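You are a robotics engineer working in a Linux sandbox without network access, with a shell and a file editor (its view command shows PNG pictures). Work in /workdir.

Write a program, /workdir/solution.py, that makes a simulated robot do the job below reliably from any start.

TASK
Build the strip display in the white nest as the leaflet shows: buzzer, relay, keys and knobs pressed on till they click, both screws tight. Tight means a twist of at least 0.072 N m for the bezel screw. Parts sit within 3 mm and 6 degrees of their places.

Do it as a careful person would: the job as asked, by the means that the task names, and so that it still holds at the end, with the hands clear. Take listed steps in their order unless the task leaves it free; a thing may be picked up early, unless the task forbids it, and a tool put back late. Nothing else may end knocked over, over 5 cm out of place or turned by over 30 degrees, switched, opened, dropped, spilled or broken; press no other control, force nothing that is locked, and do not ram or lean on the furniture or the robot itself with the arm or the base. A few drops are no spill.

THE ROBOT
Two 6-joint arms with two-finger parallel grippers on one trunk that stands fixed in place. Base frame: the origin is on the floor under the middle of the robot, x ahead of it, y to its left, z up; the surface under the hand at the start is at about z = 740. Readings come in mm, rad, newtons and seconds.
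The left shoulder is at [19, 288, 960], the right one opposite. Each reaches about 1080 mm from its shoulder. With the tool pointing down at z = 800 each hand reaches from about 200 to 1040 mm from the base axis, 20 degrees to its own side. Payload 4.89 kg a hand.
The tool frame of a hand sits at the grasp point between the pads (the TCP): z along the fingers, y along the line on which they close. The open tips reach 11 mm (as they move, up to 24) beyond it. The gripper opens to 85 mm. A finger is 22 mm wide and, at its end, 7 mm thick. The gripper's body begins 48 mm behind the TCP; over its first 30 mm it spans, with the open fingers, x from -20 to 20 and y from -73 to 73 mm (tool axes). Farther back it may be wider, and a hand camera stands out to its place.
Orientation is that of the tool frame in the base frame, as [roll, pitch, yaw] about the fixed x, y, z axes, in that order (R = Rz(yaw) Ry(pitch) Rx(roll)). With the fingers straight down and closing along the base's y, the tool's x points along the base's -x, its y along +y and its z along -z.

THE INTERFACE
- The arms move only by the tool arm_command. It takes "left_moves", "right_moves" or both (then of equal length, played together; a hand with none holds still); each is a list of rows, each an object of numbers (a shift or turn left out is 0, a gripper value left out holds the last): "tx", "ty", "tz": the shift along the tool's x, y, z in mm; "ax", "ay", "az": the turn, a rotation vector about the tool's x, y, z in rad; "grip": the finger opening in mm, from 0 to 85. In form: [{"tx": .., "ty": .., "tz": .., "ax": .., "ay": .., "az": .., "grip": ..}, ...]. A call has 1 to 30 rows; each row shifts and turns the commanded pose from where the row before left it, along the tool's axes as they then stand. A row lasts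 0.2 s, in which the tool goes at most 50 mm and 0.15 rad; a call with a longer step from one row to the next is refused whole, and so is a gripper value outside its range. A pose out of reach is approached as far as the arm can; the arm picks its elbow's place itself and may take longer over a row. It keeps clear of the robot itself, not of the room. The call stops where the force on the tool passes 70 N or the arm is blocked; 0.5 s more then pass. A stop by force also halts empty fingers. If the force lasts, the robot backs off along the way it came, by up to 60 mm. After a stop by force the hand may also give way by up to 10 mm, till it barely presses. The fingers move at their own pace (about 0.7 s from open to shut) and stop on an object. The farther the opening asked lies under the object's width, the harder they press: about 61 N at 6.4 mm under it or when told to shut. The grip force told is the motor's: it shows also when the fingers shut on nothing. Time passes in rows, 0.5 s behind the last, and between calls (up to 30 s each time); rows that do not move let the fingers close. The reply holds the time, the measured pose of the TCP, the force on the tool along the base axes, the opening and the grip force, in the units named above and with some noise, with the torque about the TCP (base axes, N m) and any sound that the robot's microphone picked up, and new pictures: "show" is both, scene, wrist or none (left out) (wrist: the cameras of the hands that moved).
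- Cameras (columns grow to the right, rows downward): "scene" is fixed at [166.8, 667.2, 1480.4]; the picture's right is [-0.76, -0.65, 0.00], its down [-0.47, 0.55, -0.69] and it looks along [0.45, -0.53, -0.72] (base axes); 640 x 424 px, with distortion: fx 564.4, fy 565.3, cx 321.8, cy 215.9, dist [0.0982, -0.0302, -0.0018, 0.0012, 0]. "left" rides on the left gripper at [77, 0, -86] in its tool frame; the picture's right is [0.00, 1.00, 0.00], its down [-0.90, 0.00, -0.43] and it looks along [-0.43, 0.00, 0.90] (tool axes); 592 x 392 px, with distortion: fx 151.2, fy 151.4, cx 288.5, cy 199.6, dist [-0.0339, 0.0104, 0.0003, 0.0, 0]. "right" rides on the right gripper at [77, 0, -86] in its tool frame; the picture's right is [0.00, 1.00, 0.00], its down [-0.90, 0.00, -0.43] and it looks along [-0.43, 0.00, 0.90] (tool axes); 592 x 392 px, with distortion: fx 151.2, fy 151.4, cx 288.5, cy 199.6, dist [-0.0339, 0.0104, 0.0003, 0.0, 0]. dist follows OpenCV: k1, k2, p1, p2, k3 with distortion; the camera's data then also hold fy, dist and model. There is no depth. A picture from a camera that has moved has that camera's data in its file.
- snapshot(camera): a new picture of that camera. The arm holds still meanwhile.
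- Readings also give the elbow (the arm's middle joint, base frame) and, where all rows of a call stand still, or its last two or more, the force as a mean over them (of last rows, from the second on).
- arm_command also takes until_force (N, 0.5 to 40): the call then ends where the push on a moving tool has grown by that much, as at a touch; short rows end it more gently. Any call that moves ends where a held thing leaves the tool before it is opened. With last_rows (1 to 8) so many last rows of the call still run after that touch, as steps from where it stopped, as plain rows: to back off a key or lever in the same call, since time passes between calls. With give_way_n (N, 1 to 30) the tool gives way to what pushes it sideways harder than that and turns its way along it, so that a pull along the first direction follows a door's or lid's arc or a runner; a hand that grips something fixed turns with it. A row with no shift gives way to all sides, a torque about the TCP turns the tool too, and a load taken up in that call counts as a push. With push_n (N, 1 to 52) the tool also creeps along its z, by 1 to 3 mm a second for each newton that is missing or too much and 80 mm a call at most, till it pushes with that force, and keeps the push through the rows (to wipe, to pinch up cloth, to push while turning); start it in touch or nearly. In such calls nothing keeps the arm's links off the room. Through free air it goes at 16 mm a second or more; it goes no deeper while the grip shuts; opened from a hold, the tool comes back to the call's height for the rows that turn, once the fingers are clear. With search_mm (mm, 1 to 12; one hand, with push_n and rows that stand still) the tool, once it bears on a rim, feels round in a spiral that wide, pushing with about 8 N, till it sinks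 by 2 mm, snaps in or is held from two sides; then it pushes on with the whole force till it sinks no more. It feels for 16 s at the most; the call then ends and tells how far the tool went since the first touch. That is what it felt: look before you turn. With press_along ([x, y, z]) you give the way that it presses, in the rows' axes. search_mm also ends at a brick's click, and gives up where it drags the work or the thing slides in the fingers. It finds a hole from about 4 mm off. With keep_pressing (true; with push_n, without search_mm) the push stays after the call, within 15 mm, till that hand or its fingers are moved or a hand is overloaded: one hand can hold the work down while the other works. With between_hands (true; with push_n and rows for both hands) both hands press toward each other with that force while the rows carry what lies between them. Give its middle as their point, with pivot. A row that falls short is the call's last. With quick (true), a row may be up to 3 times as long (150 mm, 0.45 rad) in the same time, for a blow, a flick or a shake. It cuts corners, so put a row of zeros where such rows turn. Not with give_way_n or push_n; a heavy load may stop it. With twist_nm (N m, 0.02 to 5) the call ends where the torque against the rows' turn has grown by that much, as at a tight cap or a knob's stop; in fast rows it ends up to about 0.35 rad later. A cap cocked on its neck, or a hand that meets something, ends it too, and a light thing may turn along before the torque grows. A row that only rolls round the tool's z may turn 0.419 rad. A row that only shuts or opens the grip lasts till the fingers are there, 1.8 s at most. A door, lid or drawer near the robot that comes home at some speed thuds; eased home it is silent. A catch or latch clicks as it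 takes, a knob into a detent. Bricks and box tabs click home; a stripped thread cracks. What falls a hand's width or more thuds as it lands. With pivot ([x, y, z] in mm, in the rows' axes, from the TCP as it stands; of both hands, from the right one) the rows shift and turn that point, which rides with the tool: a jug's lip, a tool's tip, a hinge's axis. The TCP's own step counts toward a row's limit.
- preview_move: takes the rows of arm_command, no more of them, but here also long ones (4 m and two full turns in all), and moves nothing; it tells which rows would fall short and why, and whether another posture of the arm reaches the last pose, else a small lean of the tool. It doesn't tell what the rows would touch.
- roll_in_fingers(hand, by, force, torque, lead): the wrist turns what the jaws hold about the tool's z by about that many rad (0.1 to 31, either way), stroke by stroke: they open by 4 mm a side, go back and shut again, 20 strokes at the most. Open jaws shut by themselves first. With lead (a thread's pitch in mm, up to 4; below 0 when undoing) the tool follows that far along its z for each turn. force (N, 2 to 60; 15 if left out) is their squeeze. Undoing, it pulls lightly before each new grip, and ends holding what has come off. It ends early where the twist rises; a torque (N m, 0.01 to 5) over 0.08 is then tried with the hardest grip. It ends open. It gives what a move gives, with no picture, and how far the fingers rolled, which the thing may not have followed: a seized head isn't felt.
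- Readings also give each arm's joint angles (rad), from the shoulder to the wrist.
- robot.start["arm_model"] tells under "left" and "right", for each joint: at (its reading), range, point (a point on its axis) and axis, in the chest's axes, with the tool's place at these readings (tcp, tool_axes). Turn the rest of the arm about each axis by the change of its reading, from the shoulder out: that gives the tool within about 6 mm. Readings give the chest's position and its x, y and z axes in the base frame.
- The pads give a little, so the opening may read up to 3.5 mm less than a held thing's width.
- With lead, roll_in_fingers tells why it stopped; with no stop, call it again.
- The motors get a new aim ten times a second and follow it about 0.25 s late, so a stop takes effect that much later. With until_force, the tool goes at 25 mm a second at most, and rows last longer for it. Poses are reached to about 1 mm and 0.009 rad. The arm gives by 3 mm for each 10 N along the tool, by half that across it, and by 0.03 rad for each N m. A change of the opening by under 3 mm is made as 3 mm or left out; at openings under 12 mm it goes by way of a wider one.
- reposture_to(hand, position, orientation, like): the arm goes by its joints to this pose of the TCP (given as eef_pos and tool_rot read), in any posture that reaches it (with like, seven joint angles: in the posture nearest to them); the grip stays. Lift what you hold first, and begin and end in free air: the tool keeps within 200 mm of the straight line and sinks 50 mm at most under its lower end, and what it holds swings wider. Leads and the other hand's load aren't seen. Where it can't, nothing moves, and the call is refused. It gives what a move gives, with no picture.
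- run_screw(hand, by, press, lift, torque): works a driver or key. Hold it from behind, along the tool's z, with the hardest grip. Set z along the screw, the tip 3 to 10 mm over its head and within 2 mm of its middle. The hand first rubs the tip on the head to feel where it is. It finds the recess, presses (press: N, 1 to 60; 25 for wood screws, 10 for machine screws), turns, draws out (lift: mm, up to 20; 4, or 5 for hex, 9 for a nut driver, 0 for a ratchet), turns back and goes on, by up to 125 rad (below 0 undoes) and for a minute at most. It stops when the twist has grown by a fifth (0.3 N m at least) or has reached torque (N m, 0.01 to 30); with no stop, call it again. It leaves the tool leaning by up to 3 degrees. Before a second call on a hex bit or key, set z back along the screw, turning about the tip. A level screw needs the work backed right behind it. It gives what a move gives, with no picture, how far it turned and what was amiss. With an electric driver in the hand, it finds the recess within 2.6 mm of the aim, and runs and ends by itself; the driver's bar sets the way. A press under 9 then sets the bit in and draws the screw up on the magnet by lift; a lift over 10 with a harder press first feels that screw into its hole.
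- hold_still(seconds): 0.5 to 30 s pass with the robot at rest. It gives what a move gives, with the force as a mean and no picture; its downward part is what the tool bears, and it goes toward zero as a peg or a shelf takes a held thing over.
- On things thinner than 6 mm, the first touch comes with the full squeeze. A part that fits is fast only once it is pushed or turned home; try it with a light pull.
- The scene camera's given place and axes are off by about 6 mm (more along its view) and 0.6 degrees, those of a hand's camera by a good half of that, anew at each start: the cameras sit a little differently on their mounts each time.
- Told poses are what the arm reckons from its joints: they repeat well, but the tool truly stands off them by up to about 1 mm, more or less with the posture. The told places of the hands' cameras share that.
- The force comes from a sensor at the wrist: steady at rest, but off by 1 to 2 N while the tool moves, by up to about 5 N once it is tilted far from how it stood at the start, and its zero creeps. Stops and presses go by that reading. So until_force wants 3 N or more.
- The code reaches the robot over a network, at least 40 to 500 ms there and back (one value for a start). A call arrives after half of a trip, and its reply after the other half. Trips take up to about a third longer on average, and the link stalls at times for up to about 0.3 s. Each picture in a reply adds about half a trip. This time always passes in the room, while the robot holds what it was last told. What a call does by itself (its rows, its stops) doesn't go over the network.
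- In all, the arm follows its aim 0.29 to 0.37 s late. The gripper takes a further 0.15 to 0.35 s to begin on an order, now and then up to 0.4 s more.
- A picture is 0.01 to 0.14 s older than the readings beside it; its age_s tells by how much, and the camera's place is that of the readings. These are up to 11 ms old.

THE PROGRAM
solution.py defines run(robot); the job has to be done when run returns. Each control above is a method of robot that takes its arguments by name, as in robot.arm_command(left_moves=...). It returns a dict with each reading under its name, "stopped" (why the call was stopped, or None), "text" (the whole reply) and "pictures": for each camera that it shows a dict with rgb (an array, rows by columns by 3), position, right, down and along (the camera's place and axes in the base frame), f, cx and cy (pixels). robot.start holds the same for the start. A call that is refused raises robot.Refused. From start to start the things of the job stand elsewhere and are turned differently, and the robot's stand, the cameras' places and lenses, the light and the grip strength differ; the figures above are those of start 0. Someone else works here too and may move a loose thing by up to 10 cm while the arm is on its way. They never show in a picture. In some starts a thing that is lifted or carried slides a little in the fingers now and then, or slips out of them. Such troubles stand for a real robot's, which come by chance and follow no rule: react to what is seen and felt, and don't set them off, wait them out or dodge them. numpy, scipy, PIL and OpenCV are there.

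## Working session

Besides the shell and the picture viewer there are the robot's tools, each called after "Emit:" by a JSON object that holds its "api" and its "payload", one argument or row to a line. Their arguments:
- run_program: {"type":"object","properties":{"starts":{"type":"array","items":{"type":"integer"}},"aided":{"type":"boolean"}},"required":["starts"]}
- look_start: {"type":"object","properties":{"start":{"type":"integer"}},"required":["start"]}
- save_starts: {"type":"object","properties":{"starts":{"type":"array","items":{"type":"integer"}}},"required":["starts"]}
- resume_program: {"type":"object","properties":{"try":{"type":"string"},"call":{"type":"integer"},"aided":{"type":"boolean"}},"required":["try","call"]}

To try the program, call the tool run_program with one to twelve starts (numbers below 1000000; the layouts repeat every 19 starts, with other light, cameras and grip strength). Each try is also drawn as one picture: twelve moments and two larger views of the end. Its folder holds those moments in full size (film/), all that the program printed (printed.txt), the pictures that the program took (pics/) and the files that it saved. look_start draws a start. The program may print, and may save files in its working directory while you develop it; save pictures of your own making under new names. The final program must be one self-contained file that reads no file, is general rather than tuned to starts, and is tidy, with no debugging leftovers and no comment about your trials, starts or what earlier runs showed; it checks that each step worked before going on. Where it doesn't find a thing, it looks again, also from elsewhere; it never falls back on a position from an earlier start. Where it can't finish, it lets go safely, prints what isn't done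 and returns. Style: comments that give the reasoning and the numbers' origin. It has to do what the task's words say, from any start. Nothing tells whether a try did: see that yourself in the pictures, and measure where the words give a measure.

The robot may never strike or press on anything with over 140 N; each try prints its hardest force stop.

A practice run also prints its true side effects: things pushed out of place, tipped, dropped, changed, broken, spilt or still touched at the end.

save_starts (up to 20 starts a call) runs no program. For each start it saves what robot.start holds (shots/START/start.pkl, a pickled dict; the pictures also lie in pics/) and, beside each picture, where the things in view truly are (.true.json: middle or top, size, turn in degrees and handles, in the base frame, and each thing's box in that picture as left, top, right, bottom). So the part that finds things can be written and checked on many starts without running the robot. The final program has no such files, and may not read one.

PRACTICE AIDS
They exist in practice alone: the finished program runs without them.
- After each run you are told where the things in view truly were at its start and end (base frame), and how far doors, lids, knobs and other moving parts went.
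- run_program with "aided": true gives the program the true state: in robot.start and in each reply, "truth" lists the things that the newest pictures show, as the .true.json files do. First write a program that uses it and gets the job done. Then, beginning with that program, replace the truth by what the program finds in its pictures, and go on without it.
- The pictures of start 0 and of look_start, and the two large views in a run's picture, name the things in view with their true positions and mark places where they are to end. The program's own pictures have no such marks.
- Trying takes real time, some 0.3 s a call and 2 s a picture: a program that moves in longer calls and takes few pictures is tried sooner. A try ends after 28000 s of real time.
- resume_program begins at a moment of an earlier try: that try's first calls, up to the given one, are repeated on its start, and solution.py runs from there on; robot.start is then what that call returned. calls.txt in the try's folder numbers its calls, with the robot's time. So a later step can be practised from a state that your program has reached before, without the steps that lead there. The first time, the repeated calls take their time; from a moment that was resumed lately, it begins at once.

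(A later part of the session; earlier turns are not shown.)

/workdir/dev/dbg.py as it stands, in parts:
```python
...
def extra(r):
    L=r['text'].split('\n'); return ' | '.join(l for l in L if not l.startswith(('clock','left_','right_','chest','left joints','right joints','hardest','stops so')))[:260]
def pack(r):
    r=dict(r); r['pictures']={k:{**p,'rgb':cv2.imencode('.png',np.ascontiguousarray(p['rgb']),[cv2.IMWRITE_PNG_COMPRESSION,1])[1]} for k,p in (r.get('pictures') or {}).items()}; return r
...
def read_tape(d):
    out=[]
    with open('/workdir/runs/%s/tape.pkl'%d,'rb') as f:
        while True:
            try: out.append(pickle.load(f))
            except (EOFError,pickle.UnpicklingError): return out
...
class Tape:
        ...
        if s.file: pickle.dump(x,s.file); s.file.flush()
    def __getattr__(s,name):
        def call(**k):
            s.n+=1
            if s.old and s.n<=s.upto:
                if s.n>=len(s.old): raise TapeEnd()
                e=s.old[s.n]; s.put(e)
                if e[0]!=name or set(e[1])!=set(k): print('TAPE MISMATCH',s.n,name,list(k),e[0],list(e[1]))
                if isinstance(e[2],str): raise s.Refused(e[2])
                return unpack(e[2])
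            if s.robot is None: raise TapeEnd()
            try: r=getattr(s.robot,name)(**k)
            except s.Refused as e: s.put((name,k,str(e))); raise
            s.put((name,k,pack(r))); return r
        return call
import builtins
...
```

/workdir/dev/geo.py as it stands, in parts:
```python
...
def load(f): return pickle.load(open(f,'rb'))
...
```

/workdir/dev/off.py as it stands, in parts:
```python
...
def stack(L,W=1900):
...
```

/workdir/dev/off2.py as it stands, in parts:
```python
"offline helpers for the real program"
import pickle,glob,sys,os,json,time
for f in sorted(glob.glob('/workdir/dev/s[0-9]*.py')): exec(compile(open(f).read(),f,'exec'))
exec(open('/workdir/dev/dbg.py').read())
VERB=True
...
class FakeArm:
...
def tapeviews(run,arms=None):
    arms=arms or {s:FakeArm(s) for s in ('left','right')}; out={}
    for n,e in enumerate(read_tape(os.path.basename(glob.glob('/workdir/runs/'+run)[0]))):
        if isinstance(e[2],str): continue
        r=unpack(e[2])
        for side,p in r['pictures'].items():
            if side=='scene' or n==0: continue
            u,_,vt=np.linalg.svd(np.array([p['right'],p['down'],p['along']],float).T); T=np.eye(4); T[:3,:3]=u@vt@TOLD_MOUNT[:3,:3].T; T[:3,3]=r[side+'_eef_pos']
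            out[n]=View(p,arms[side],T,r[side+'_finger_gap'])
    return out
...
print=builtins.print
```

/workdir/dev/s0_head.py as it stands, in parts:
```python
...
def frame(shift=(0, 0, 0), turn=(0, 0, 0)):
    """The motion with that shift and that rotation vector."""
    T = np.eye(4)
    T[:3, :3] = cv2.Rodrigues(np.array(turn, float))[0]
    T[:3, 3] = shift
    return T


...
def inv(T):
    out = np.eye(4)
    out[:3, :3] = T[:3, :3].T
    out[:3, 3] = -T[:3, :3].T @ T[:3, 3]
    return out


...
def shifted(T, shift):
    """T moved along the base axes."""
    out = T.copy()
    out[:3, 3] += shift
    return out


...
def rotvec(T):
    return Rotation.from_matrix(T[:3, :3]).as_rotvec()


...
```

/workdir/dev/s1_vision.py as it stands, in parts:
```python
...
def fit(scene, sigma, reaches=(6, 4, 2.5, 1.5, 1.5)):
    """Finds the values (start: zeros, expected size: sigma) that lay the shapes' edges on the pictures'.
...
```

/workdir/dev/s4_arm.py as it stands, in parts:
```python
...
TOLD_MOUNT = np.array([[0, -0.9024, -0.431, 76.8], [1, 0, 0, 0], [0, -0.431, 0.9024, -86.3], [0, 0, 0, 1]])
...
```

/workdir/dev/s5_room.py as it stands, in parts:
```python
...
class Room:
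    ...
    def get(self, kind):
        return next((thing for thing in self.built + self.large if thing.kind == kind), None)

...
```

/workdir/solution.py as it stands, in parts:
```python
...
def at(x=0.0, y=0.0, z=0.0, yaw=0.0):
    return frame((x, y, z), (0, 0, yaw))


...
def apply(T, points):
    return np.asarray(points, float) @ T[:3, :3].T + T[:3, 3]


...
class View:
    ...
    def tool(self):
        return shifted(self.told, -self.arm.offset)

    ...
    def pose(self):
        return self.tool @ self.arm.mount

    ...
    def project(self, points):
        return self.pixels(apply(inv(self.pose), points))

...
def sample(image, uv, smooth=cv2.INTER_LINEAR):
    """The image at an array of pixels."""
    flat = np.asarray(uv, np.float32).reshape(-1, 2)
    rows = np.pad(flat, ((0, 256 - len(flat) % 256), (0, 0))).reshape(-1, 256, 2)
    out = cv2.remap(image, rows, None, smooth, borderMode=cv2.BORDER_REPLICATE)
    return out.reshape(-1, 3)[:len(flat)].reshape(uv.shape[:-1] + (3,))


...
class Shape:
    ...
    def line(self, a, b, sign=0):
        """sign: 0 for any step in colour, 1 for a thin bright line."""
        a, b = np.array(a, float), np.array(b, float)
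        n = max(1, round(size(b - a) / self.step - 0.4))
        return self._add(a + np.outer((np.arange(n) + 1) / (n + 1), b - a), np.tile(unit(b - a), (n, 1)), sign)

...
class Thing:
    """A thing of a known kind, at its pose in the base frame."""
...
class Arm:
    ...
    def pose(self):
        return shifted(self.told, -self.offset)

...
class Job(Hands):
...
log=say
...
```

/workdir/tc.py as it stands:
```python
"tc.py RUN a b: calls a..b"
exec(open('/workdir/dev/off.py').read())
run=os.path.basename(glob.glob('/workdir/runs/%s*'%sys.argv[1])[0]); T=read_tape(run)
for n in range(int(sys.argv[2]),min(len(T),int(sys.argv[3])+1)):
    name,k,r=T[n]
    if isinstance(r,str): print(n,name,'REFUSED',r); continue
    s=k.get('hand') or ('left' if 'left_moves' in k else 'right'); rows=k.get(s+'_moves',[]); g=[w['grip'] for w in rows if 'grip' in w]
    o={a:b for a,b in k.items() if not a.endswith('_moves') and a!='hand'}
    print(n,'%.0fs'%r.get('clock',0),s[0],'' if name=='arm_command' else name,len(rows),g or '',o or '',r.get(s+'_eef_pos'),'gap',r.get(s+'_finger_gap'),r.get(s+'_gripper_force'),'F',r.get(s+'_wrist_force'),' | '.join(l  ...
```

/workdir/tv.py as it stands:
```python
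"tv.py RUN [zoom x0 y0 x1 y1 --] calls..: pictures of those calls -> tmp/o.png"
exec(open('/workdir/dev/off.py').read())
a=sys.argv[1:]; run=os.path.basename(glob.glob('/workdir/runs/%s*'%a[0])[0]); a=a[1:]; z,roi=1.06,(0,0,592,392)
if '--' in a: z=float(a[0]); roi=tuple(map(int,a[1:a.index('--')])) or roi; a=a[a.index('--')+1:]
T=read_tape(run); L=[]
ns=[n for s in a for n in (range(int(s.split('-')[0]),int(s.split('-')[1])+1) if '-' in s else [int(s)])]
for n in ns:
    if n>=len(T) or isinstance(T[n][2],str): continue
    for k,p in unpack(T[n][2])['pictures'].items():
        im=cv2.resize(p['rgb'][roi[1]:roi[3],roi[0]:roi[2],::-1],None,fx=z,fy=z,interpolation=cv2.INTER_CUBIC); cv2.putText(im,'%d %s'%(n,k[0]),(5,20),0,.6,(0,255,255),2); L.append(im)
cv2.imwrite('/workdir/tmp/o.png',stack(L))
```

Emit:
{"api": "run_program", "payload": {
  "starts": [1,3,6,13]
}}

```text
start 1: the program ran to its end; ended at 209 s after 69 calls; force stops 0; side effects: none; picture: runs/026_start1/film.png
truly, at the start (base frame, mm): rear housing middle [796.0, 333.0, 755.0], turned -161.0 degrees; circuit board middle [546.0, 419.0, 757.0], turned -83.0 degrees; orange spacer middle [627.0, 247.0, 745.0], turned -172.0 degrees; orange spacer middle [458.0, 225.0, 745.0], turned -101.0 degrees; orange spacer middle [338.0, 369.0, 745.0], turned 95.0 degrees; orange spacer middle [480.0, 111.0, 745.0], turned -110.0 degrees; screen module middle [504.0, -218.0, 744.0], turned 100.0 degrees; front bezel middle [392.0, 279.0, 752.0], turned -90.0 degrees; round buzzer middle [411.0, -6.0, 745.0], turned 0.0 degrees; yellow relay middle [615.0, 34.0, 745.0], turned 133.0 degrees; red key cap middle [332.0, 445.0, 745.0], turned 73.0 degrees; blue key cap middle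 [416.0, -305.0, 745.0], turned 16.0 degrees; white key cap middle [454.0, 312.0, 745.0], turned -114.0 degrees; bezel screw middle [361.0, 101.0, 743.0], turned 179.0 degrees; bezel screw middle [464.0, -122.0, 743.0], turned -26.0 degrees; silver knob middle [343.0, -32.0, 747.0], turned -14.0 degrees
truly, at the end (base frame, mm): rear housing middle [535.0, 116.0, 771.0], turned -90.0 degrees; circuit board middle [546.0, 419.0, 757.0], turned -83.0 degrees; orange spacer middle [627.0, 247.0, 745.0], turned -172.0 degrees; orange spacer middle [458.0, 225.0, 745.0], turned -101.0 degrees; orange spacer middle [338.0, 369.0, 745.0], turned 95.0 degrees; orange spacer middle [480.0, 111.0, 745.0], turned -110.0 degrees; screen module middle [504.0, -218.0, 744.0], turned 100.0 degrees; front bezel middle [392.0, 279.0, 752.0], turned -90.0 degrees; round buzzer middle [411.0, -6.0, 745.0], turned 0.0 degrees; yellow relay middle [615.0, 34.0, 745.0], turned 133.0 degrees; red key cap middle [332.0, 445.0, 745.0], turned 73.0 degrees; blue key cap middle [416.0, -305.0, 745.0], turned 16.0 degrees; white key cap middle [454.0, 312.0, 745.0], turned -114.0 degrees; bezel screw middle [361.0, 101.0, 743.0], turned 179.0 degrees; bezel screw middle [464.0, -122.0, 743.0], turned -26.0 degrees; silver knob middle [343.0, -32.0, 747.0], turned -14.0 degrees
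#43 Again, since the housing doesn't sit as it should.
#67 Stopped, since no housing is found on the table. Not done: the housing at 0, 0 mm from the strip's middle, and the 17 steps after

start 3: the program ran to its end; ended at 341 s after 112 calls; force stops 0; side effects: none; picture: runs/026_start3/film.png
truly, at the start (base frame, mm): rear housing middle [751.0, 226.0, 755.0], turned -169.0 degrees; circuit board middle [571.0, 199.0, 757.0], turned -97.0 degrees; orange spacer middle [491.0, 29.0, 745.0], turned 100.0 degrees; orange spacer middle [399.0, -167.0, 745.0], turned -153.0 degrees; orange spacer middle [409.0, -220.0, 745.0], turned -27.0 degrees; orange spacer middle [570.0, -284.0, 745.0], turned 54.0 degrees; screen module middle [481.0, -504.0, 744.0], turned -11.0 degrees; front bezel middle [419.0, 46.0, 752.0], turned 83.0 degrees; round buzzer middle [650.0, 149.0, 745.0], turned -162.0 degrees; yellow relay middle [502.0, -167.0, 745.0], turned -115.0 degrees; red key cap middle [397.0, -396.0, 745.0], turned -8.0 degrees; blue key cap middle [698.0, -47.0, 745.0], turned 83.0 degrees; white key cap middle [467.0, -277.0, 745.0], turned 128.0 degrees; bezel screw middle [516.0, -282.0, 743.0], turned -114.0 degrees; bezel screw middle [492.0, -216.0, 743.0], turned 98.0 degrees; silver knob middle [670.0, 36.0, 747.0], turned -110.0 degrees
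truly, at the end (base frame, mm): rear housing middle [585.0, -94.0, 767.0], turned -90.0 degrees; circuit board middle [586.0, -100.0, 778.0], turned -90.0 degrees; orange spacer middle [491.0, 29.0, 745.0], turned 100.0 degrees; orange spacer middle [399.0, -167.0, 745.0], turned -153.0 degrees; orange spacer middle [409.0, -220.0, 745.0], turned -27.0 degrees; orange spacer middle [570.0, -284.0, 745.0], turned 54.0 degrees; screen module middle [481.0, -504.0, 744.0], turned -11.0 degrees; front bezel middle [419.0, 46.0, 752.0], turned 83.0 degrees; round buzzer middle [586.0, -48.0, 768.0], turned -176.0 degrees; yellow relay middle [502.0, -167.0, 745.0], turned -115.0 degrees; red key cap middle [397.0, -396.0, 745.0], turned -8.0 degrees; blue key cap middle [698.0, -47.0, 745.0], turned 83.0 degrees; white key cap middle [467.0, -277.0, 745.0], turned 128.0 degrees; bezel screw middle [516.0, -282.0, 743.0], turned -114.0 degrees; bezel screw middle [492.0, -216.0, 743.0], turned 98.0 degrees; silver knob middle [670.0, 36.0, 747.0], turned -110.0 degrees
#50 Again, since a part has left the fingers.
#78 Again, since the arm fell short of its aim.
#110 Stopped, since no buzzer is found on the table. Not done: the buzzer at -52, 0 mm from the strip's middle, and the 15 steps after

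start 6: the program ran to its end; ended at 304 s after 102 calls; force stops 0; side effects: none; picture: runs/026_start6/film.png
truly, at the start (base frame, mm): rear housing middle [594.0, 161.0, 755.0], turned -92.0 degrees; circuit board middle [492.0, 186.0, 757.0], turned -106.0 degrees; orange spacer middle [408.0, -5.0, 745.0], turned -1.0 degrees; orange spacer middle [397.0, -154.0, 745.0], turned -140.0 degrees; orange spacer middle [546.0, -269.0, 745.0], turned 98.0 degrees; orange spacer middle [593.0, -85.0, 745.0], turned -80.0 degrees; screen module middle [483.0, -409.0, 744.0], turned 3.0 degrees; front bezel middle [343.0, 198.0, 752.0], turned 101.0 degrees; round buzzer middle [382.0, -227.0, 745.0], turned 59.0 degrees; yellow relay middle [578.0, -188.0, 745.0], turned -19.0 degrees; red key cap middle [629.0, -265.0, 745.0], turned -5.0 degrees; blue key cap middle [631.0, -202.0, 745.0], turned 177.0 degrees; white key cap middle [359.0, -49.0, 745.0], turned -106.0 degrees; bezel screw middle [561.0, -44.0, 743.0], turned 166.0 degrees; bezel screw middle [344.0, -187.0, 743.0], turned 142.0 degrees; silver knob middle [296.0, -45.0, 747.0], turned 64.0 degrees
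truly, at the end (base frame, mm): rear housing middle [485.0, -94.0, 767.0], turned -90.0 degrees; circuit board middle [485.0, -100.0, 778.0], turned -90.0 degrees; orange spacer middle [408.0, -5.0, 745.0], turned -1.0 degrees; orange spacer middle [397.0, -154.0, 745.0], turned -140.0 degrees; orange spacer middle [546.0, -269.0, 745.0], turned 98.0 degrees; orange spacer middle [593.0, -85.0, 745.0], turned -80.0 degrees; screen module middle [483.0, -409.0, 744.0], turned 3.0 degrees; front bezel middle [343.0, 198.0, 752.0], turned 101.0 degrees; round buzzer middle [485.0, -48.0, 768.0], turned 74.0 degrees; yellow relay middle [630.0, -244.0, 745.0], turned -14.0 degrees; red key cap middle [629.0, -265.0, 745.0], turned -5.0 degrees; blue key cap middle [631.0, -202.0, 745.0], turned 177.0 degrees; white key cap middle [359.0, -49.0, 745.0], turned -106.0 degrees; bezel screw middle [561.0, -44.0, 743.0], turned 166.0 degrees; bezel screw middle [344.0, -187.0, 743.0], turned 142.0 degrees; silver knob middle [296.0, -45.0, 747.0], turned 64.0 degrees
#66 Again, since the arm fell short of its aim.
#100 Stopped, since no buzzer is found on the table. Not done: the buzzer at -52, 0 mm from the strip's middle, and the 15 steps after

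start 13: the program ran to its end; ended at 375 s after 130 calls; force stops 0; side effects: none; picture: runs/026_start13/film.png
truly, at the start (base frame, mm): rear housing middle [542.0, 277.0, 755.0], turned -67.0 degrees; circuit board middle [429.0, 357.0, 757.0], turned -88.0 degrees; orange spacer middle [586.0, 21.0, 745.0], turned 29.0 degrees; orange spacer middle [537.0, -106.0, 745.0], turned 68.0 degrees; orange spacer middle [244.0, 382.0, 745.0], turned 121.0 degrees; orange spacer middle [327.0, -58.0, 745.0], turned -69.0 degrees; screen module middle [311.0, -358.0, 744.0], turned -15.0 degrees; front bezel middle [304.0, 313.0, 752.0], turned -93.0 degrees; round buzzer middle [244.0, 228.0, 745.0], turned 18.0 degrees; yellow relay middle [247.0, 48.0, 745.0], turned 104.0 degrees; red key cap middle [375.0, -255.0, 745.0], turned -29.0 degrees; blue key cap middle [498.0, -15.0, 745.0], turned 140.0 degrees; white key cap middle [349.0, 120.0, 745.0], turned 148.0 degrees; bezel screw middle [280.0, -32.0, 743.0], turned -160.0 degrees; bezel screw middle [241.0, -276.0, 743.0], turned -67.0 degrees; silver knob middle [549.0, -38.0, 747.0], turned 138.0 degrees
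truly, at the end (base frame, mm): rear housing middle [435.0, 6.0, 767.0], turned -90.0 degrees; circuit board middle [436.0, 1.0, 778.0], turned -90.0 degrees; orange spacer middle [586.0, 21.0, 745.0], turned 29.0 degrees; orange spacer middle [537.0, -106.0, 745.0], turned 68.0 degrees; orange spacer middle [244.0, 382.0, 745.0], turned 121.0 degrees; orange spacer middle [327.0, -58.0, 745.0], turned -69.0 degrees; screen module middle [311.0, -358.0, 744.0], turned -15.0 degrees; front bezel middle [304.0, 313.0, 752.0], turned -93.0 degrees; round buzzer middle [436.0, 53.0, 769.0], turned 23.0 degrees; yellow relay middle [247.0, 48.0, 745.0], turned 104.0 degrees; red key cap middle [375.0, -255.0, 745.0], turned -29.0 degrees; blue key cap middle [498.0, -15.0, 745.0], turned 140.0 degrees; white key cap middle [349.0, 120.0, 745.0], turned 148.0 degrees; bezel screw middle [280.0, -32.0, 743.0], turned -160.0 degrees; bezel screw middle [241.0, -276.0, 743.0], turned -67.0 degrees; silver knob middle [549.0, -38.0, 747.0], turned 138.0 degrees
#61 Again, since the fingers didn't shut on the buzzer.
#67 Again, since the fingers didn't shut on the buzzer.
#90 Again, since the arm fell short of its aim.
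#128 Stopped, since no buzzer is found on the table. Not done: the buzzer at -52, 0 mm from the strip's middle, and the 15 steps after
```

```bash
cd /workdir && cat > lg <<'E'
#!/bin/bash
# lg RUN from to [width]
awk -v a=${2:-0} -v b=${3:-99999} '{n=substr($1,2)+0; if(n>=a&&n<=b) print}' runs/$1/log.txt | grep -v "   see " | sed -e 's/  */ /g' | cut -c1-${4:-130}
E
chmod +x lg; ./lg 026_start1 30 46;  python3 tc.py 026_start1 35 44 100 | cut -c1-220; ./lg 026_start3 46 79; python3 tc.py 026_start3 68 79 100 | cut -c1-220; ./lg 026_start13 55 72
```

```text
#30 room [('block', 621.0, -178.0), ('driver', 617.0, -137.0), ('leaflet', 929.0, 36.0), ('bezel', 392.0, 279.0), ('board', 546.0,
#30 STEP the housing at 0, 0 mm from the strip's middle 85.2
#31 find housing [-0.25 -0.12] 0.99
#31 plan housing ('left', 0.0, (3.2))
#32 take housing [-0.07 0.45] 0.85
#35 gap 50.8 50.5 [0.4 0.3 0.5]
#37 load housing [1.43 0.28 5.16] [-1.5 -7.88 1.44] 0.83 234
#37 work [-0.17 0. 0.3 ] 0.97 108
#39 at [-0.09 0.11 4.33] [-0.1 0.1 -1.3] None
#40 at [0.01 0.31 4.23] [-1.7 1. 7. ] None
#41 at [-4.46 0.47 -0.58] [-0.3 -0.8 0.6] None
#43 inspect housing [ 0.32 -1.08 3.45] [25.5 -1.82 0.81] 0.89 250
#43 Again, since the housing doesn't sit as it should.
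35 110s l  1 [46.0]  [787.4, 329.6, 767.8] gap 50.8 25.6 F [0.4, 0.3, 0.5] 
36 111s l  2   [787.1, 329.7, 783.9] gap 50.8 25.1 F [0.1, 0.0, -1.6] 
37 114s l  14  {'show': 'wrist'} [533.3, 100.0, 787.2] gap 50.8 25.6 F [0.3, 0.2, -1.2] 
38 115s l  1   [534.4, 101.8, 790.3] gap 50.8 25.0 F [0.0, 0.1, -1.6] 
39 118s l  11  {'until_force': 8} [534.2, 101.6, 783.4] gap 50.8 25.2 F [-0.1, 0.1, -1.3] stopped in row 10 (left hand): the force on the tool changed by as much as was asked; the commanded 
40 120s l  5  {'push_n': 10, 'press_along': [-0.007918697831230835, 0.0030898316503311144, 0.9999638729299326]} [534.4, 101.5, 783.3] gap 50.8 25.7 F [-1.7, 1.0, 7.0] 
41 136s l  5  {'push_n': 10, 'press_along': [-0.007918697831230835, 0.0030898316503311144, 0.9999638729299326], 'search_mm': 3} [534.9, 105.6, 778.5] gap 51.3 25.5 F [-0.3, -0.8, 0.6] the left tool went since the first t
42 137s l  1 [60.5]  [534.9, 105.8, 778.5] gap 60.5 0.1 F [-0.1, 0.1, 0.4] 
43 140s l  9 [85.0] {'show': 'wrist'} [531.9, 163.8, 812.7] gap 85.1 0.0 F [0.2, -0.6, 0.1] 
44 142s l  6  {'show': 'wrist'} [531.6, 125.9, 1033.9] gap 85.1 0.1 F [0.0, -0.2, 0.3] 
#48 gap 16.0 16.2 [-0.1 -0.4 0.7]
#50 Again, since a part has left the fingers.
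#54 find board [-0.46 0.22] 0.99
#54 plan board ('left', 0.0, (4.3))
#55 take board [-0.21 0.42] 0.99
#58 gap 16.0 16.2 [ 0. -0.6 0.1]
#60 load board [-0.01 0.61 0.69] [ 3.92 -4.4 -5.41] 0.95 258
#60 work [-0.12 0.43 0.01] 1.0 49
#62 at [-0.04 -0.3 -0.05] [-0.5 -0.3 5.5] None
#62 at [-0.04 -0.3 -0.05] [-0.5 -0.3 5.5] None
#62 at [-0.04 -0.3 -0.05] [-0.5 -0.3 5.5] None
#65 inspect board [0.21 0.11 0.37] [-7.29 3.18 2.07] 0.84 354
#65 STEP the buzzer at -52, 0 mm from the strip's middle 188.3
#66 find buzzer (([648.96, 149.1 , 740. ]), ([ 0., -0., 1.])) 1.0
#66 plan buzzer ('left', 0.0, (5.7))
#67 take buzzer [-0.13 -0.26] 0.85
#70 gap 14.0 14 [ 0.1 -0.5 0. ]
#72 load buzzer [-1.89 0.14 2.99] [ -0.36 -31.11 -0.01] 0.69 42
#72 work [-0.45 -0.19 0.13] 0.92 499
#74 at [-0.1 -0.33 2.48] [-0.3 -0.5 0.7] None
#74 at [-0.1 -0.33 2.48] [-0.3 -0.5 0.7] None
#74 at [-0.1 -0.33 2.48] [-0.3 -0.5 0.7] None
#75 pushed True [-0.21 -0.94 1.08] [-4.3 2.7 21.3]
#78 Again, since the arm fell short of its aim.
68 196s l  1   [649.6, 148.6, 784.4] gap 24.0 0.1 F [-0.3, -0.2, -0.2] 
69 198s l  8  {'until_force': 6} [649.4, 148.4, 766.6] gap 24.0 0.1 F [0.3, -0.3, 0.1] 
70 200s l  1 [7.0]  [649.4, 148.4, 766.6] gap 14.0 42.1 F [0.1, -0.5, 0.0] 
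71 201s l  2   [649.4, 148.4, 783.1] gap 14.0 42.0 F [0.1, -0.1, -0.1] 
72 204s l  13  {'show': 'wrist'} [584.5, -47.7, 802.8] gap 14.0 41.5 F [0.2, -0.9, 0.4] 
73 206s l  1   [584.7, -48.0, 800.1] gap 14.0 41.8 F [0.1, -0.8, 0.4] 
74 208s l  11  {'until_force': 6} [584.7, -48.0, 790.7] gap 14.0 41.3 F [-0.3, -0.5, 0.7] stopped in row 10 (left hand): the force on the tool changed by as much as was asked; the commanded 
75 210s l  5  {'push_n': 22, 'press_along': [-2.373676109204665e-05, 0.0015984638154455824, 0.9999987221741828]} [585.1, -48.0, 789.3] gap 14.0 41.5 F [-4.3, 2.7, 21.3] heard: snap
76 211s l  1   [585.5, -48.2, 789.3] gap 14.0 42.1 F [-3.5, 1.8, 19.8] 
77 213s l  1 [24.0]  [585.5, -48.3, 789.3] gap 23.6 0.1 F [-0.3, -0.3, 0.3] 
78 216s l  12 [85.0] {'show': 'wrist'} [581.7, 16.2, 799.1] gap 85.2 0.0 F [0.3, -0.5, 0.5] 
79 218s l  4  {'show': 'wrist'} [583.2, -16.9, 887.6] gap 85.2 0.2 F [0.1, 0.1, -0.3] 
#55 inspect board [ 1.19 0.04 -0.3 ] [ 1.13 13.63 4.37] 0.98 262
#55 STEP the buzzer at -52, 0 mm from the strip's middle 161.5
#56 find buzzer (([244.49, 228.05, 740. ]), ([-0., -0., 1.])) 1.0
#56 plan buzzer None
#56 plan buzzer ('left', 1.6, (4.2))
#57 take buzzer [-0.12 0.54] 1.0
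#60 gap 7.2 14 [ 1.5 -1.5 9.7]
#61 Again, since the fingers didn't shut on the buzzer.
#62 find buzzer (([243.59, 228.23, 740. ]), ([-0., -0., 1.])) 1.0
#62 plan buzzer None
#62 plan buzzer ('left', 1.6, (4.1))
#63 take buzzer [-0.3 0.4] 1.0
#66 gap 7.2 14 [ 2.1 -0.8 9.1]
#67 Again, since the fingers didn't shut on the buzzer.
#68 find buzzer (([242.42, 228.39, 740. ]), ([-0., -0., 1.])) 1.0
#68 plan buzzer None
#68 plan buzzer ('left', 1.6, (3.9))
#69 take buzzer [-0.37 0.26] 1.0
#72 gap 14.1 14 [-0.1 -1.1 -0.3]
```

```bash
cd /workdir && cat > tmp/rows.py <<'E'
exec(open('/workdir/dev/off2.py').read())
T=read_tape(sys.argv[1])
def P(r,s): return frame(r[s+'_eef_pos'],Rotation.from_euler('xyz',r[s+'_tool_rot']).as_rotvec())
for n in range(int(sys.argv[2]),int(sys.argv[3])+1):
    name,k,r=T[n]; s='left' if 'left_moves' in k else 'right'; A=P(T[n-1][2],s)
    for w in k.get(s+'_moves',[]): A=A@frame([w[a] for a in ('tx','ty','tz')],[w[a] for a in ('ax','ay','az')])
    B=P(r,s); print(n,s,'measured-asked',B[:3,3]-A[:3,3],1000*rotvec(B@inv(A)),r[s+'_wrist_force'],extra(r)[-150:])
E
python3 tmp/rows.py 026_start3 73 80;  python3 tmp/rows.py 026_start6 61 67; python3 tmp/rows.py 026_start1 39 44; grep -n "push_n" dev/xlib.py dev/x4.py | cut -c1-250; python3 tv.py 026_start1 32 37 43 44
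```

```text
73 left measured-asked [ 0.68 -0.13  0.32] [-0.04  1.66 -2.34] [0.1, -0.8, 0.4] 
74 left measured-asked [ 0.08 -0.03  3.6 ] [0. 0. 0.] [-0.3, -0.5, 0.7] row 10 (left hand): the force on the tool changed by as much as was asked; the commanded pose now lies on the row's line, as far along as the tool got
75 left measured-asked [ 0.4  0.  -1.4] [-4.   -8.18  6.  ] [-4.3, 2.7, 21.3] heard: snap
76 left measured-asked [ 0.4 -0.2 -0.5] [ 0. -0.  2.] [-3.5, 1.8, 19.8] 
77 left measured-asked [ 0.  -0.1  0. ] [0. 0. 0.] [-0.3, -0.3, 0.3] 
78 left measured-asked [-1.15  0.21 -9.32] [ 1.96  3.59 -3.  ] [0.3, -0.5, 0.5] 
79 left measured-asked [ 0.17 -0.17  0.17] [0. 0. 0.] [0.1, 0.1, -0.3] 
80 left measured-asked [-0.15  0.73 -0.61] [-2.4  0.4  0. ] [0.1, -0.3, -0.3] 
61 left measured-asked [ 0.24 -0.44  0.12] [-2.58 -0.26  1.12] [-0.2, 0.5, 1.0] 
62 left measured-asked [-0.1  -0.07  3.9 ] [ 2.    0.01 -0.  ] [-0.5, 0.4, 1.6] row 11 (left hand): the force on the tool changed by as much as was asked; the commanded pose now lies on the row's line, as far along as the tool got
63 left measured-asked [ 0.2  0.2 -1.3] [0. 0. 0.] [-5.3, 3.9, 21.6] heard: snap
64 left measured-asked [ 0.1 -0.  -0.5] [0. 0. 0.] [-4.7, 3.4, 19.8] 
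65 left measured-asked [-0.1  0.   0. ] [0. 0. 0.] [-0.8, -0.3, 0.7] 
66 left measured-asked [-0.14 -0.14 -8.5 ] [ 5.02 -1.56 -0.  ] [-0.1, 0.0, 0.4] 
67 left measured-asked [-0.23  0.39  0.16] [0. 0. 0.] [0.3, 0.2, -0.1] 
39 left measured-asked [-0.27 -0.21  5.6 ] [ 5.01  2.99 -0.01] [-0.1, 0.1, -1.3] row 10 (left hand): the force on the tool changed by as much as was asked; the commanded pose now lies on the row's line, as far along as the tool got
40 left measured-asked [ 0.2 -0.1 -0.1] [ 0. -0.  2.] [-1.7, 1.0, 7.0] 
41 left measured-asked [ 0.5  4.1 -4.8] [12.01 11.17 -1.96] [-0.3, -0.8, 0.6] touch: [0.3, 3.9, -4.6] | stopped in row 5 (left hand): it sank and bears again, or is held from two sides; the commanded pose is now the measured one
42 left measured-asked [0.  0.2 0. ] [0. 0. 0.] [-0.1, 0.1, 0.4] 
43 left measured-asked [-0.21 -0.33  0.11] [-2.    0.41 -0.  ] [0.2, -0.6, 0.1] 
44 left measured-asked [-0.39  0.83  0.06] [-0.47 -0.14  0.  ] [0.0, -0.2, 0.3] 
dev/xlib.py:54:    r=a.rest(rows,push_n=n,**k); print('  press',n,where(a,H),a.force,extra(r)); return 'snap' in r['text'] or 'click' in r['text']
```

View /workdir/tmp/o.png

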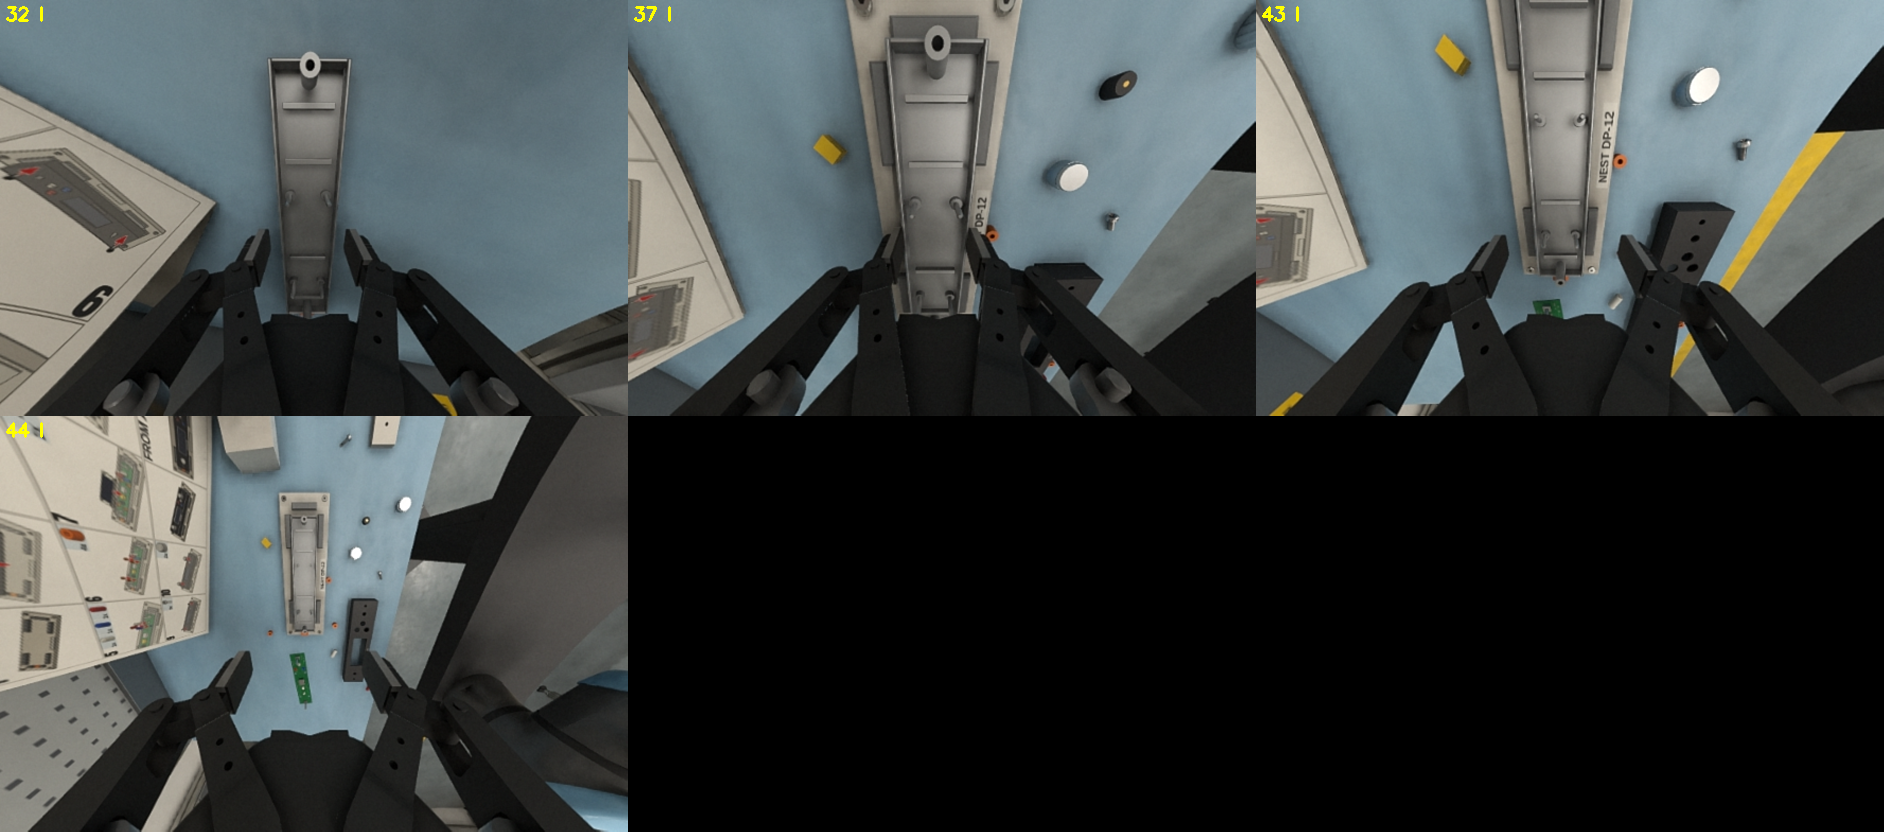

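```bash
cd /workdir && python3 - <<'E'
p='dev/dbg.py'; s=open(p).read()
s=s.replace("            s.put((name,k,pack(r))); return r\n","            s.put((name,k,pack(r))); s.state(); return r\n")
s=s.replace("    def __getattr__(s,name):\n","""    def state(s):
        J=globals().get('JOB')
        if J and s.file:
            g=lambda L:[(t.kind,t.pose) for t in L]; R=J.room
            with open('state.pkl','ab') as f: pickle.dump((s.n,dict(arms={a.side:(a.mount,a.offset,a.load and a.load.kind,a.hold) for a in J.arms},outline=R.outline,large=g(R.large),small=g(R.small),built=g(R.built))),f)
    def __getattr__(s,name):
""")
s+='''if 'Job' in globals():
    _init=Job.__init__
    def _hook(s,robot):
        global JOB; _init(s,robot); JOB=s
    Job.__init__=_hook
'''
open(p,'w').write(s)
open('dev/off2.py','a').write('''
class St:
    "state of a run just before call n's reply was used; s.view = that call's picture"
    cache={}
    def __init__(s,run,n):
        run=os.path.basename(glob.glob('/workdir/runs/'+run)[0])
        if run not in St.cache:
            S={}
            with open('/workdir/runs/%s/state.pkl'%run,'rb') as f:
                try:
                    while True: k,v=pickle.load(f); S[k]=v
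                except EOFError: pass
            arms={k:FakeArm(k) for k in ('left','right')}
            for k,a in arms.items(): a.mount,a.offset=S[max(S)]['arms'][k][:2]
            St.cache[run]=S,tapeviews(run,arms),arms
        S,s.views,s.arms=St.cache[run]; d=S[max(k for k in S if k<=n)]; s.outline=d['outline']; s.view=s.views.get(n)
        s.large,s.small,s.built=([Thing(*t) for t in d[g]] for g in ('large','small','built')); s.load=None
        if s.view:
            _,_,kind,s.hold=d['arms'][s.view.arm.side]
            if kind: s.load=Thing(kind,s.view.tool@s.hold)
        s.things=s.large+s.small+s.built+([s.load] if s.load else [])
    def get(s,kind): return next(t for t in s.built+s.things if t.kind==kind)
def ortho(view,T,w,h,s):
    a=(np.arange(int(w*s))+.5)/s-w/2; b=h/2-(np.arange(int(h*s))+.5)/s
    P=np.stack(np.broadcast_arrays(a[None],b[:,None],0.),-1)
    return np.clip(sample(view.rgb,view.project(apply(T,P)),cv2.INTER_CUBIC),0,255)[...,::-1].astype(np.uint8).copy()
''')
E
cat > tmp/restate.py <<'E'
"make state.pkl for an old run by replaying its own solution.py"
import sys,os,re
run=sys.argv[1]; src=open('/workdir/runs/%s/solution.py'%run).read(); src=src[:src.index('import pickle\ndef keep')]
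os.chdir('/workdir/runs/'+run)
if os.path.exists('state.pkl'): os.remove('state.pkl')
exec(src); exec(open('/workdir/dev/dbg.py').read()); log=lambda *a:0
class T2(Tape):
    def put(s,x):
        s.file=True; s.state()
try: run_=sys.argv[1]; run(T2(None,run_,10**6,False))
except TapeEnd: pass
E
(for r in 026_start1 026_start3 025_start0; do python3 tmp/restate.py $r; done) > tmp/a.txt 2>&1 & (for r in 026_start6 026_start13; do python3 tmp/restate.py $r; done) > tmp/b.txt 2>&1; wait; cut -c1-150 tmp/a.txt tmp/b.txt | grep -v Again | head; ls -la runs/02[56]*/state.pkl
cat > tmp/v.py <<'E'
exec(open('/workdir/dev/off2.py').read())
L=[]
for run,n in (('026_start1',31),('026_start3',31)):
    S=St(run,n+1); h=S.get('housing'); v=S.views[n]
    for z in (8.7,):
        im=ortho(v,h.pose@at(z=z),270,64,7)
        for x in range(-130,131,10): cv2.putText(im,str(x),(int((x+135)*7)-8,12),0,.4,(0,255,255),1); cv2.line(im,(int((x+135)*7),14),(int((x+135)*7),40),(0,255,255),1)
        L.append(im); print(apply(inv(h.pose),v.eye))
cv2.imwrite('tmp/o.png',stack(L))
E
python3 tmp/v.py
```

```text
#67 Stopped, since no housing is found on the table. Not done: the housing at 0, 0 mm from the strip's middle, and the 17 steps after it.
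#110 Stopped, since no buzzer is found on the table. Not done: the buzzer at -52, 0 mm from the strip's middle, and the 15 steps after it.
#104 Stopped, since a part has left the fingers. Not done: the board at 0, 0 mm from the strip's middle; the buzzer at -52, 0 mm from the strip's midd
#100 Stopped, since no buzzer is found on the table. Not done: the buzzer at -52, 0 mm from the strip's middle, and the 15 steps after it.
#128 Stopped, since no buzzer is found on the table. Not done: the buzzer at -52, 0 mm from the strip's middle, and the 15 steps after it.
-rw-r--r-- 1 agent agent 465918 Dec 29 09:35 runs/025_start0/state.pkl
-rw-r--r-- 1 agent agent 279708 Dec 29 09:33 runs/026_start1/state.pkl
-rw-r--r-- 1 agent agent 647472 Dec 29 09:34 runs/026_start13/state.pkl
-rw-r--r-- 1 agent agent 520027 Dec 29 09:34 runs/026_start3/state.pkl
-rw-r--r-- 1 agent agent 427421 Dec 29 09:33 runs/026_start6/state.pkl
[  9.83   4.18 158.03]
[ 10.51   5.9  157.7 ]
```

View /workdir/tmp/o.png

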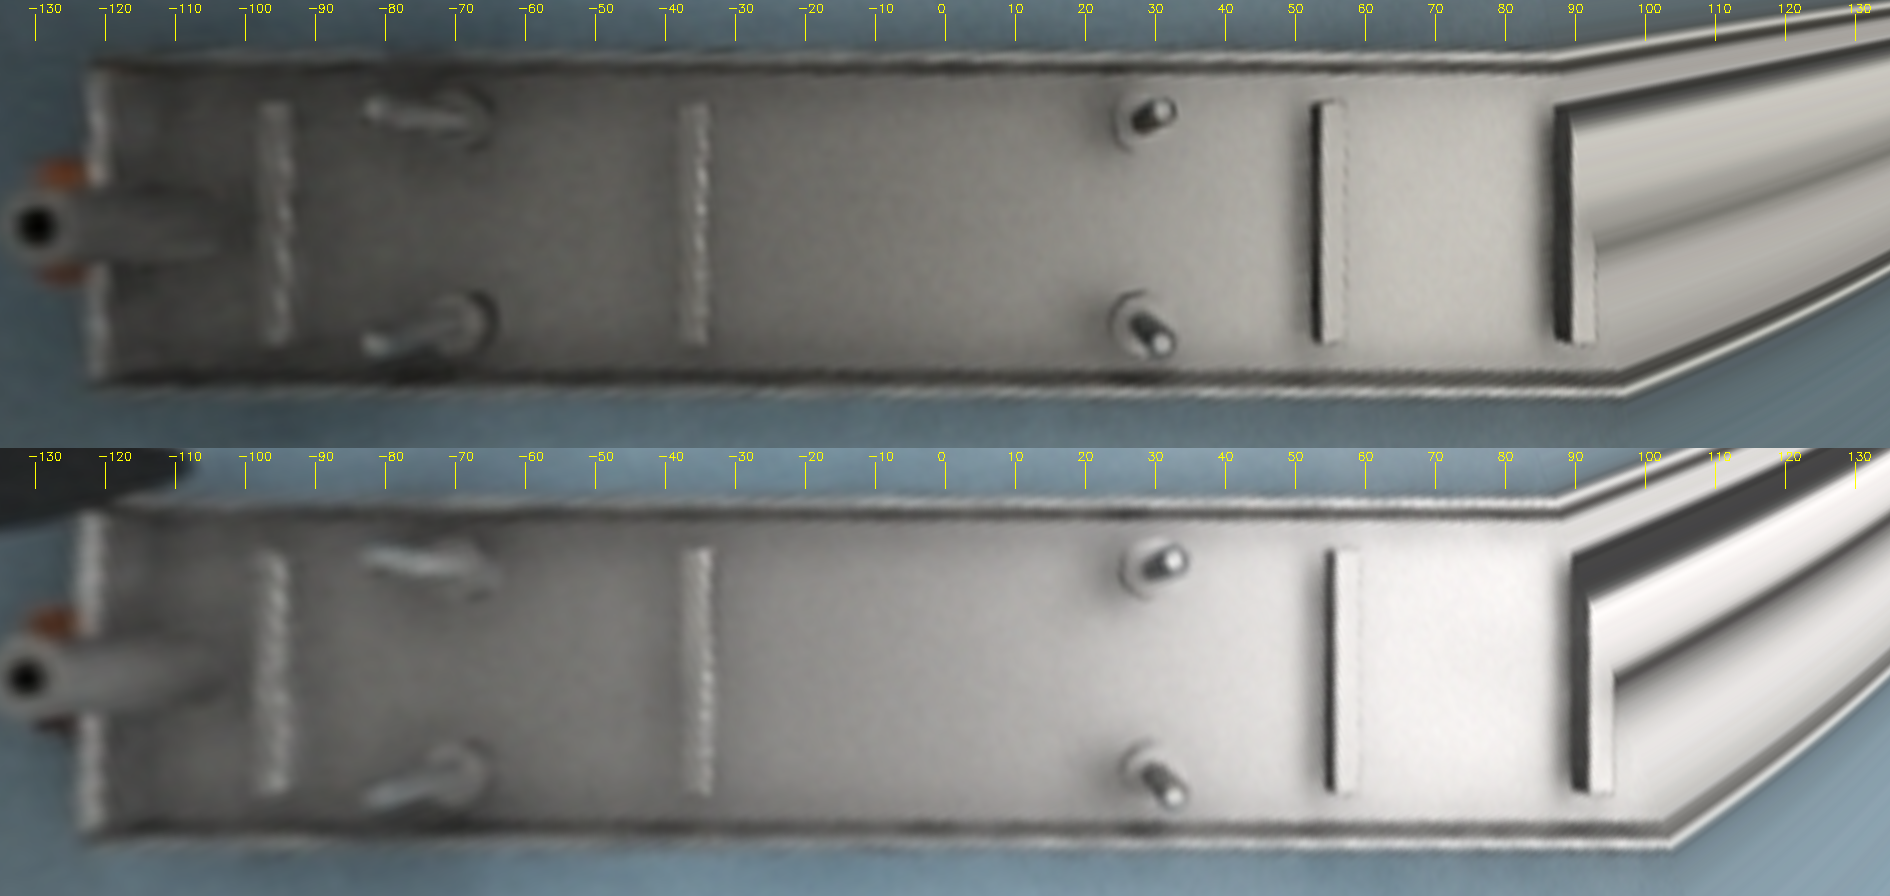

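```bash
cd /workdir && grep -H calibration runs/026*/log.txt runs/025*/printed.txt | sed 's/runs.//; s/\/[a-z.]*:/ /' | sed -E 's/([0-9]\.[0-9]{2})[0-9]+/\1/g' | sort -k1.5 ; python3 - <<'E'
exec(open('/workdir/dev/off2.py').read())
for run in ('026_start1','026_start3','026_start6','026_start13','025_start0'):
    r=read_tape(run)[0][2]
    for s in ('left','right'):
        p=r['pictures'][s]; print(run,s,p['f'],p['fy'],p['cx'],p['cy'],p['dist'])
E
```

```text
025_start0 #20 calibration right [ 0.25 -0.79 -1.72] [ 5.57 -3.72 -3.48] [-3.66 -0.72  0.  ] 0.29 0.99 5
025_start0 #29 calibration left [ 2.55  0.93 -3.53] [-4.38  2.25 -9.29] [0.29 0.5  0.  ] -0.89 0.99 5
026_start1 #20 calibration right [ 1.27 -2.19 -5.45] [-1.28  2.68  0.5 ] [3.19 3.   0.  ] 0.5 0.99 5
026_start1 #29 calibration left [-1.92  1.64  1.01] [-1.84  9.91  1.81] [-0.54 -0.47  0.  ] -0.20 0.98 5
025_start13 #20 calibration right [-0.08  2.64  2.8 ] [1.57 1.78 1.51] [0.35 1.21 0.03] 0.29 0.99 5
026_start13 #20 calibration right [-0.19  3.31  2.72] [3.63 2.63 0.97] [1.25 1.22 0.02] 0.29 0.99 5
025_start13 #29 calibration left [ 1.42 -1.14 -5.32] [-1.28  0.07  3.55] [0.7  0.18 0.  ] 0.5 0.99 5
026_start13 #29 calibration left [ 1.56 -0.94 -5.63] [ 0.07 -0.38  1.33] [ 0.2  -0.05  0.  ] 0.5 0.99 5
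025_start3 #20 calibration right [-0.64 -2.4  -0.02] [-0.84 -3.64  2.78] [-2.39 -1.13 -0.  ] 0.19 0.99 5
026_start3 #20 calibration right [-0.81 -2.12 -0.25] [ 0.   -2.    1.76] [-2.56 -0.93 -0.  ] 0.39 0.99 5
026_start3 #29 calibration left [-1.41 -1.09 -7.91] [-5.21  1.24 -6.11] [ 0.47 -0.55  0.  ] 0.39 0.99 5
025_start3 #29 calibration left [-1.93 -1.31 -7.63] [-6.21  2.32 -3.96] [ 0.62 -0.69  0.  ] 0.29 0.99 5
025_start6 #20 calibration right [-0.39 -1.86 -0.02] [-6.62 -1.64  0.07] [ 0.89 -0.77 -0.  ] 0.0 0.99 5
026_start6 #20 calibration right [-0.44 -0.57  0.27] [-1.32 -1.41 -0.93] [ 1.31 -0.78 -0.  ] 0.19 0.99 5
026_start6 #29 calibration left [-1.07  1.34 -0.69] [-2.    2.63 -3.22] [-0.53  0.06  0.  ] -0.20 0.99 5
025_start6 #29 calibration left [-1.21  1.14 -0.92] [-2.67  2.03 -2.61] [-0.35 -0.27  0.  ] -0.20 0.99 5
026_start1 left 151.2 151.4 288.5 199.6 [-0.03  0.01  0.    0.    0.  ]
026_start1 right 151.2 151.4 288.5 199.6 [-0.03  0.01  0.    0.    0.  ]
026_start3 left 151.2 151.4 288.5 199.6 [-0.03  0.01  0.    0.    0.  ]
026_start3 right 151.2 151.4 288.5 199.6 [-0.03  0.01  0.    0.    0.  ]
026_start6 left 151.2 151.4 288.5 199.6 [-0.03  0.01  0.    0.    0.  ]
026_start6 right 151.2 151.4 288.5 199.6 [-0.03  0.01  0.    0.    0.  ]
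026_start13 left 151.2 151.4 288.5 199.6 [-0.03  0.01  0.    0.    0.  ]
026_start13 right 151.2 151.4 288.5 199.6 [-0.03  0.01  0.    0.    0.  ]
025_start0 left 151.2 151.4 288.5 199.6 [-0.03  0.01  0.    0.    0.  ]
025_start0 right 151.2 151.4 288.5 199.6 [-0.03  0.01  0.    0.    0.  ]
```

```bash
cd /workdir && cat > tmp/cal.py <<'E'
exec(open('/workdir/dev/off2.py').read())
import copy
for run in sys.argv[1:]:
  S=St(run,30); nest=S.get('nest')
  for side in ('right','left'):
    V=[v for n,v in S.views.items() if 13<=n<=29 and v.arm.side==side]; arm=V[0].arm
    f0,c0,d0=V[0].focal.copy(),V[0].centre.copy(),V[0].dist.copy()
    for mode in range(3):
        sig=[4,4,4,.01,.01,.01,3,3,.02]+[.02 if mode>=1 else 1e-5]+[3 if mode==2 else 1e-5]*2+[.01 if mode==2 else 1e-5]+[.02 if mode==2 else 1e-5]*2
        def scene(x):
            m=TOLD_MOUNT@frame(x[:3],x[3:6]); out=[]
            for v in V:
                w=copy.copy(v); w.focal=f0*(1+x[9]); w.centre=c0+x[10:12]; w.dist=d0+[x[12],0,0,0,0]
                out.append((w,nest.shape,inv(v.tool@m)@shifted(nest.pose,(*x[6:8],0))@at(yaw=x[8])@np.diag([1+x[13],1+x[14],1,1]),[(v.hand,inv(m))]))
            return out
        F=fit(scene,sig,(10,7,4,2.5,1.5,1.5)); x=F.values
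        print(run,side,x[:3],1000*x[3:6],x[6:8],'f%%=%.2f(%.2f)'%(100*x[9],100*F.spread[9]),*([x[10:12],'k %.4f'%x[12],100*x[13:15]] if mode==2 else []))
E
python3 tmp/cal.py 026_start1 026_start3 026_start13
```

```text
026_start1 right [ 1.27 -2.19 -5.44] [-1.3   2.68  0.5 ] [ 0. -0.] f%=-0.00(0.00)
026_start1 right [ 1.28 -2.2  -5.39] [-1.33  2.69  0.5 ] [-0. -0.] f%=-0.04(0.08)
026_start1 right [ 0.83 -2.42 -4.49] [2.72 2.97 0.55] [0.03 0.07] f%=-0.46(0.11) [-0.45 -0.9 ] k -0.0004 [ 0.04 -0.  ]
026_start1 left [-1.93  1.63  1.01] [-1.86  9.94  1.85] [-0. -0.] f%=-0.00(0.00)
026_start1 left [-1.76  1.92  1.88] [-0.64 10.35 -0.57] [0.05 0.08] f%=-0.48(0.09)
026_start1 left [-2.3   1.14  1.2 ] [1.22 6.28 4.06] [-0.06 -0.05] f%=0.01(0.17) [-0.78 -0.73] k 0.0007 [-0.16 -0.02]
026_start3 right [-0.81 -2.13 -0.25] [-0.02 -2.    1.76] [ 0. -0.] f%=0.00(0.00)
026_start3 right [-0.79 -2.03 -0.6 ] [ 0.38 -2.23  1.73] [ 0.02 -0.01] f%=0.31(0.09)
026_start3 right [-1.38 -2.15 -0.26] [ 6.42 -1.4   1.91] [0.05 0.07] f%=0.04(0.11) [-0.52 -1.2 ] k 0.0012 [0.1  0.25]
026_start3 left [-1.42 -1.1  -7.9 ] [-5.24  1.24 -6.09] [-0. -0.] f%=0.00(0.00)
026_start3 left [-1.41 -1.1  -7.95] [-5.28  1.15 -6.05] [-0.   -0.01] f%=0.03(0.08)
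026_start3 left [-1.78 -1.17 -8.43] [-3.12 -1.22 -4.28] [-0.03 -0.  ] f%=0.11(0.18) [-0.61 -0.43] k 0.0004 [0.17 0.25]
026_start13 right [-0.18  3.31  2.73] [3.62 2.62 0.96] [-0. -0.] f%=0.00(0.00)
026_start13 right [-0.17  3.43  2.42] [4.19 2.42 0.95] [ 0.02 -0.02] f%=0.27(0.09)
026_start13 right [-0.39  3.4   2.45] [7.19 2.2  0.73] [0.03 0.03] f%=0.17(0.11) [-0.32 -0.63] k 0.0003 [0.11 0.26]
026_start13 left [ 1.56 -0.94 -5.62] [ 0.06 -0.38  1.33] [ 0. -0.] f%=-0.00(0.00)
026_start13 left [ 1.51 -0.9  -5.37] [0.24 0.1  1.15] [0.01 0.04] f%=-0.16(0.08)
026_start13 left [ 0.97 -1.06 -6.19] [ 1.32 -3.01  3.97] [-0.05  0.07] f%=0.01(0.18) [-0.84 -0.32] k 0.0001 [0.22 0.36]
```

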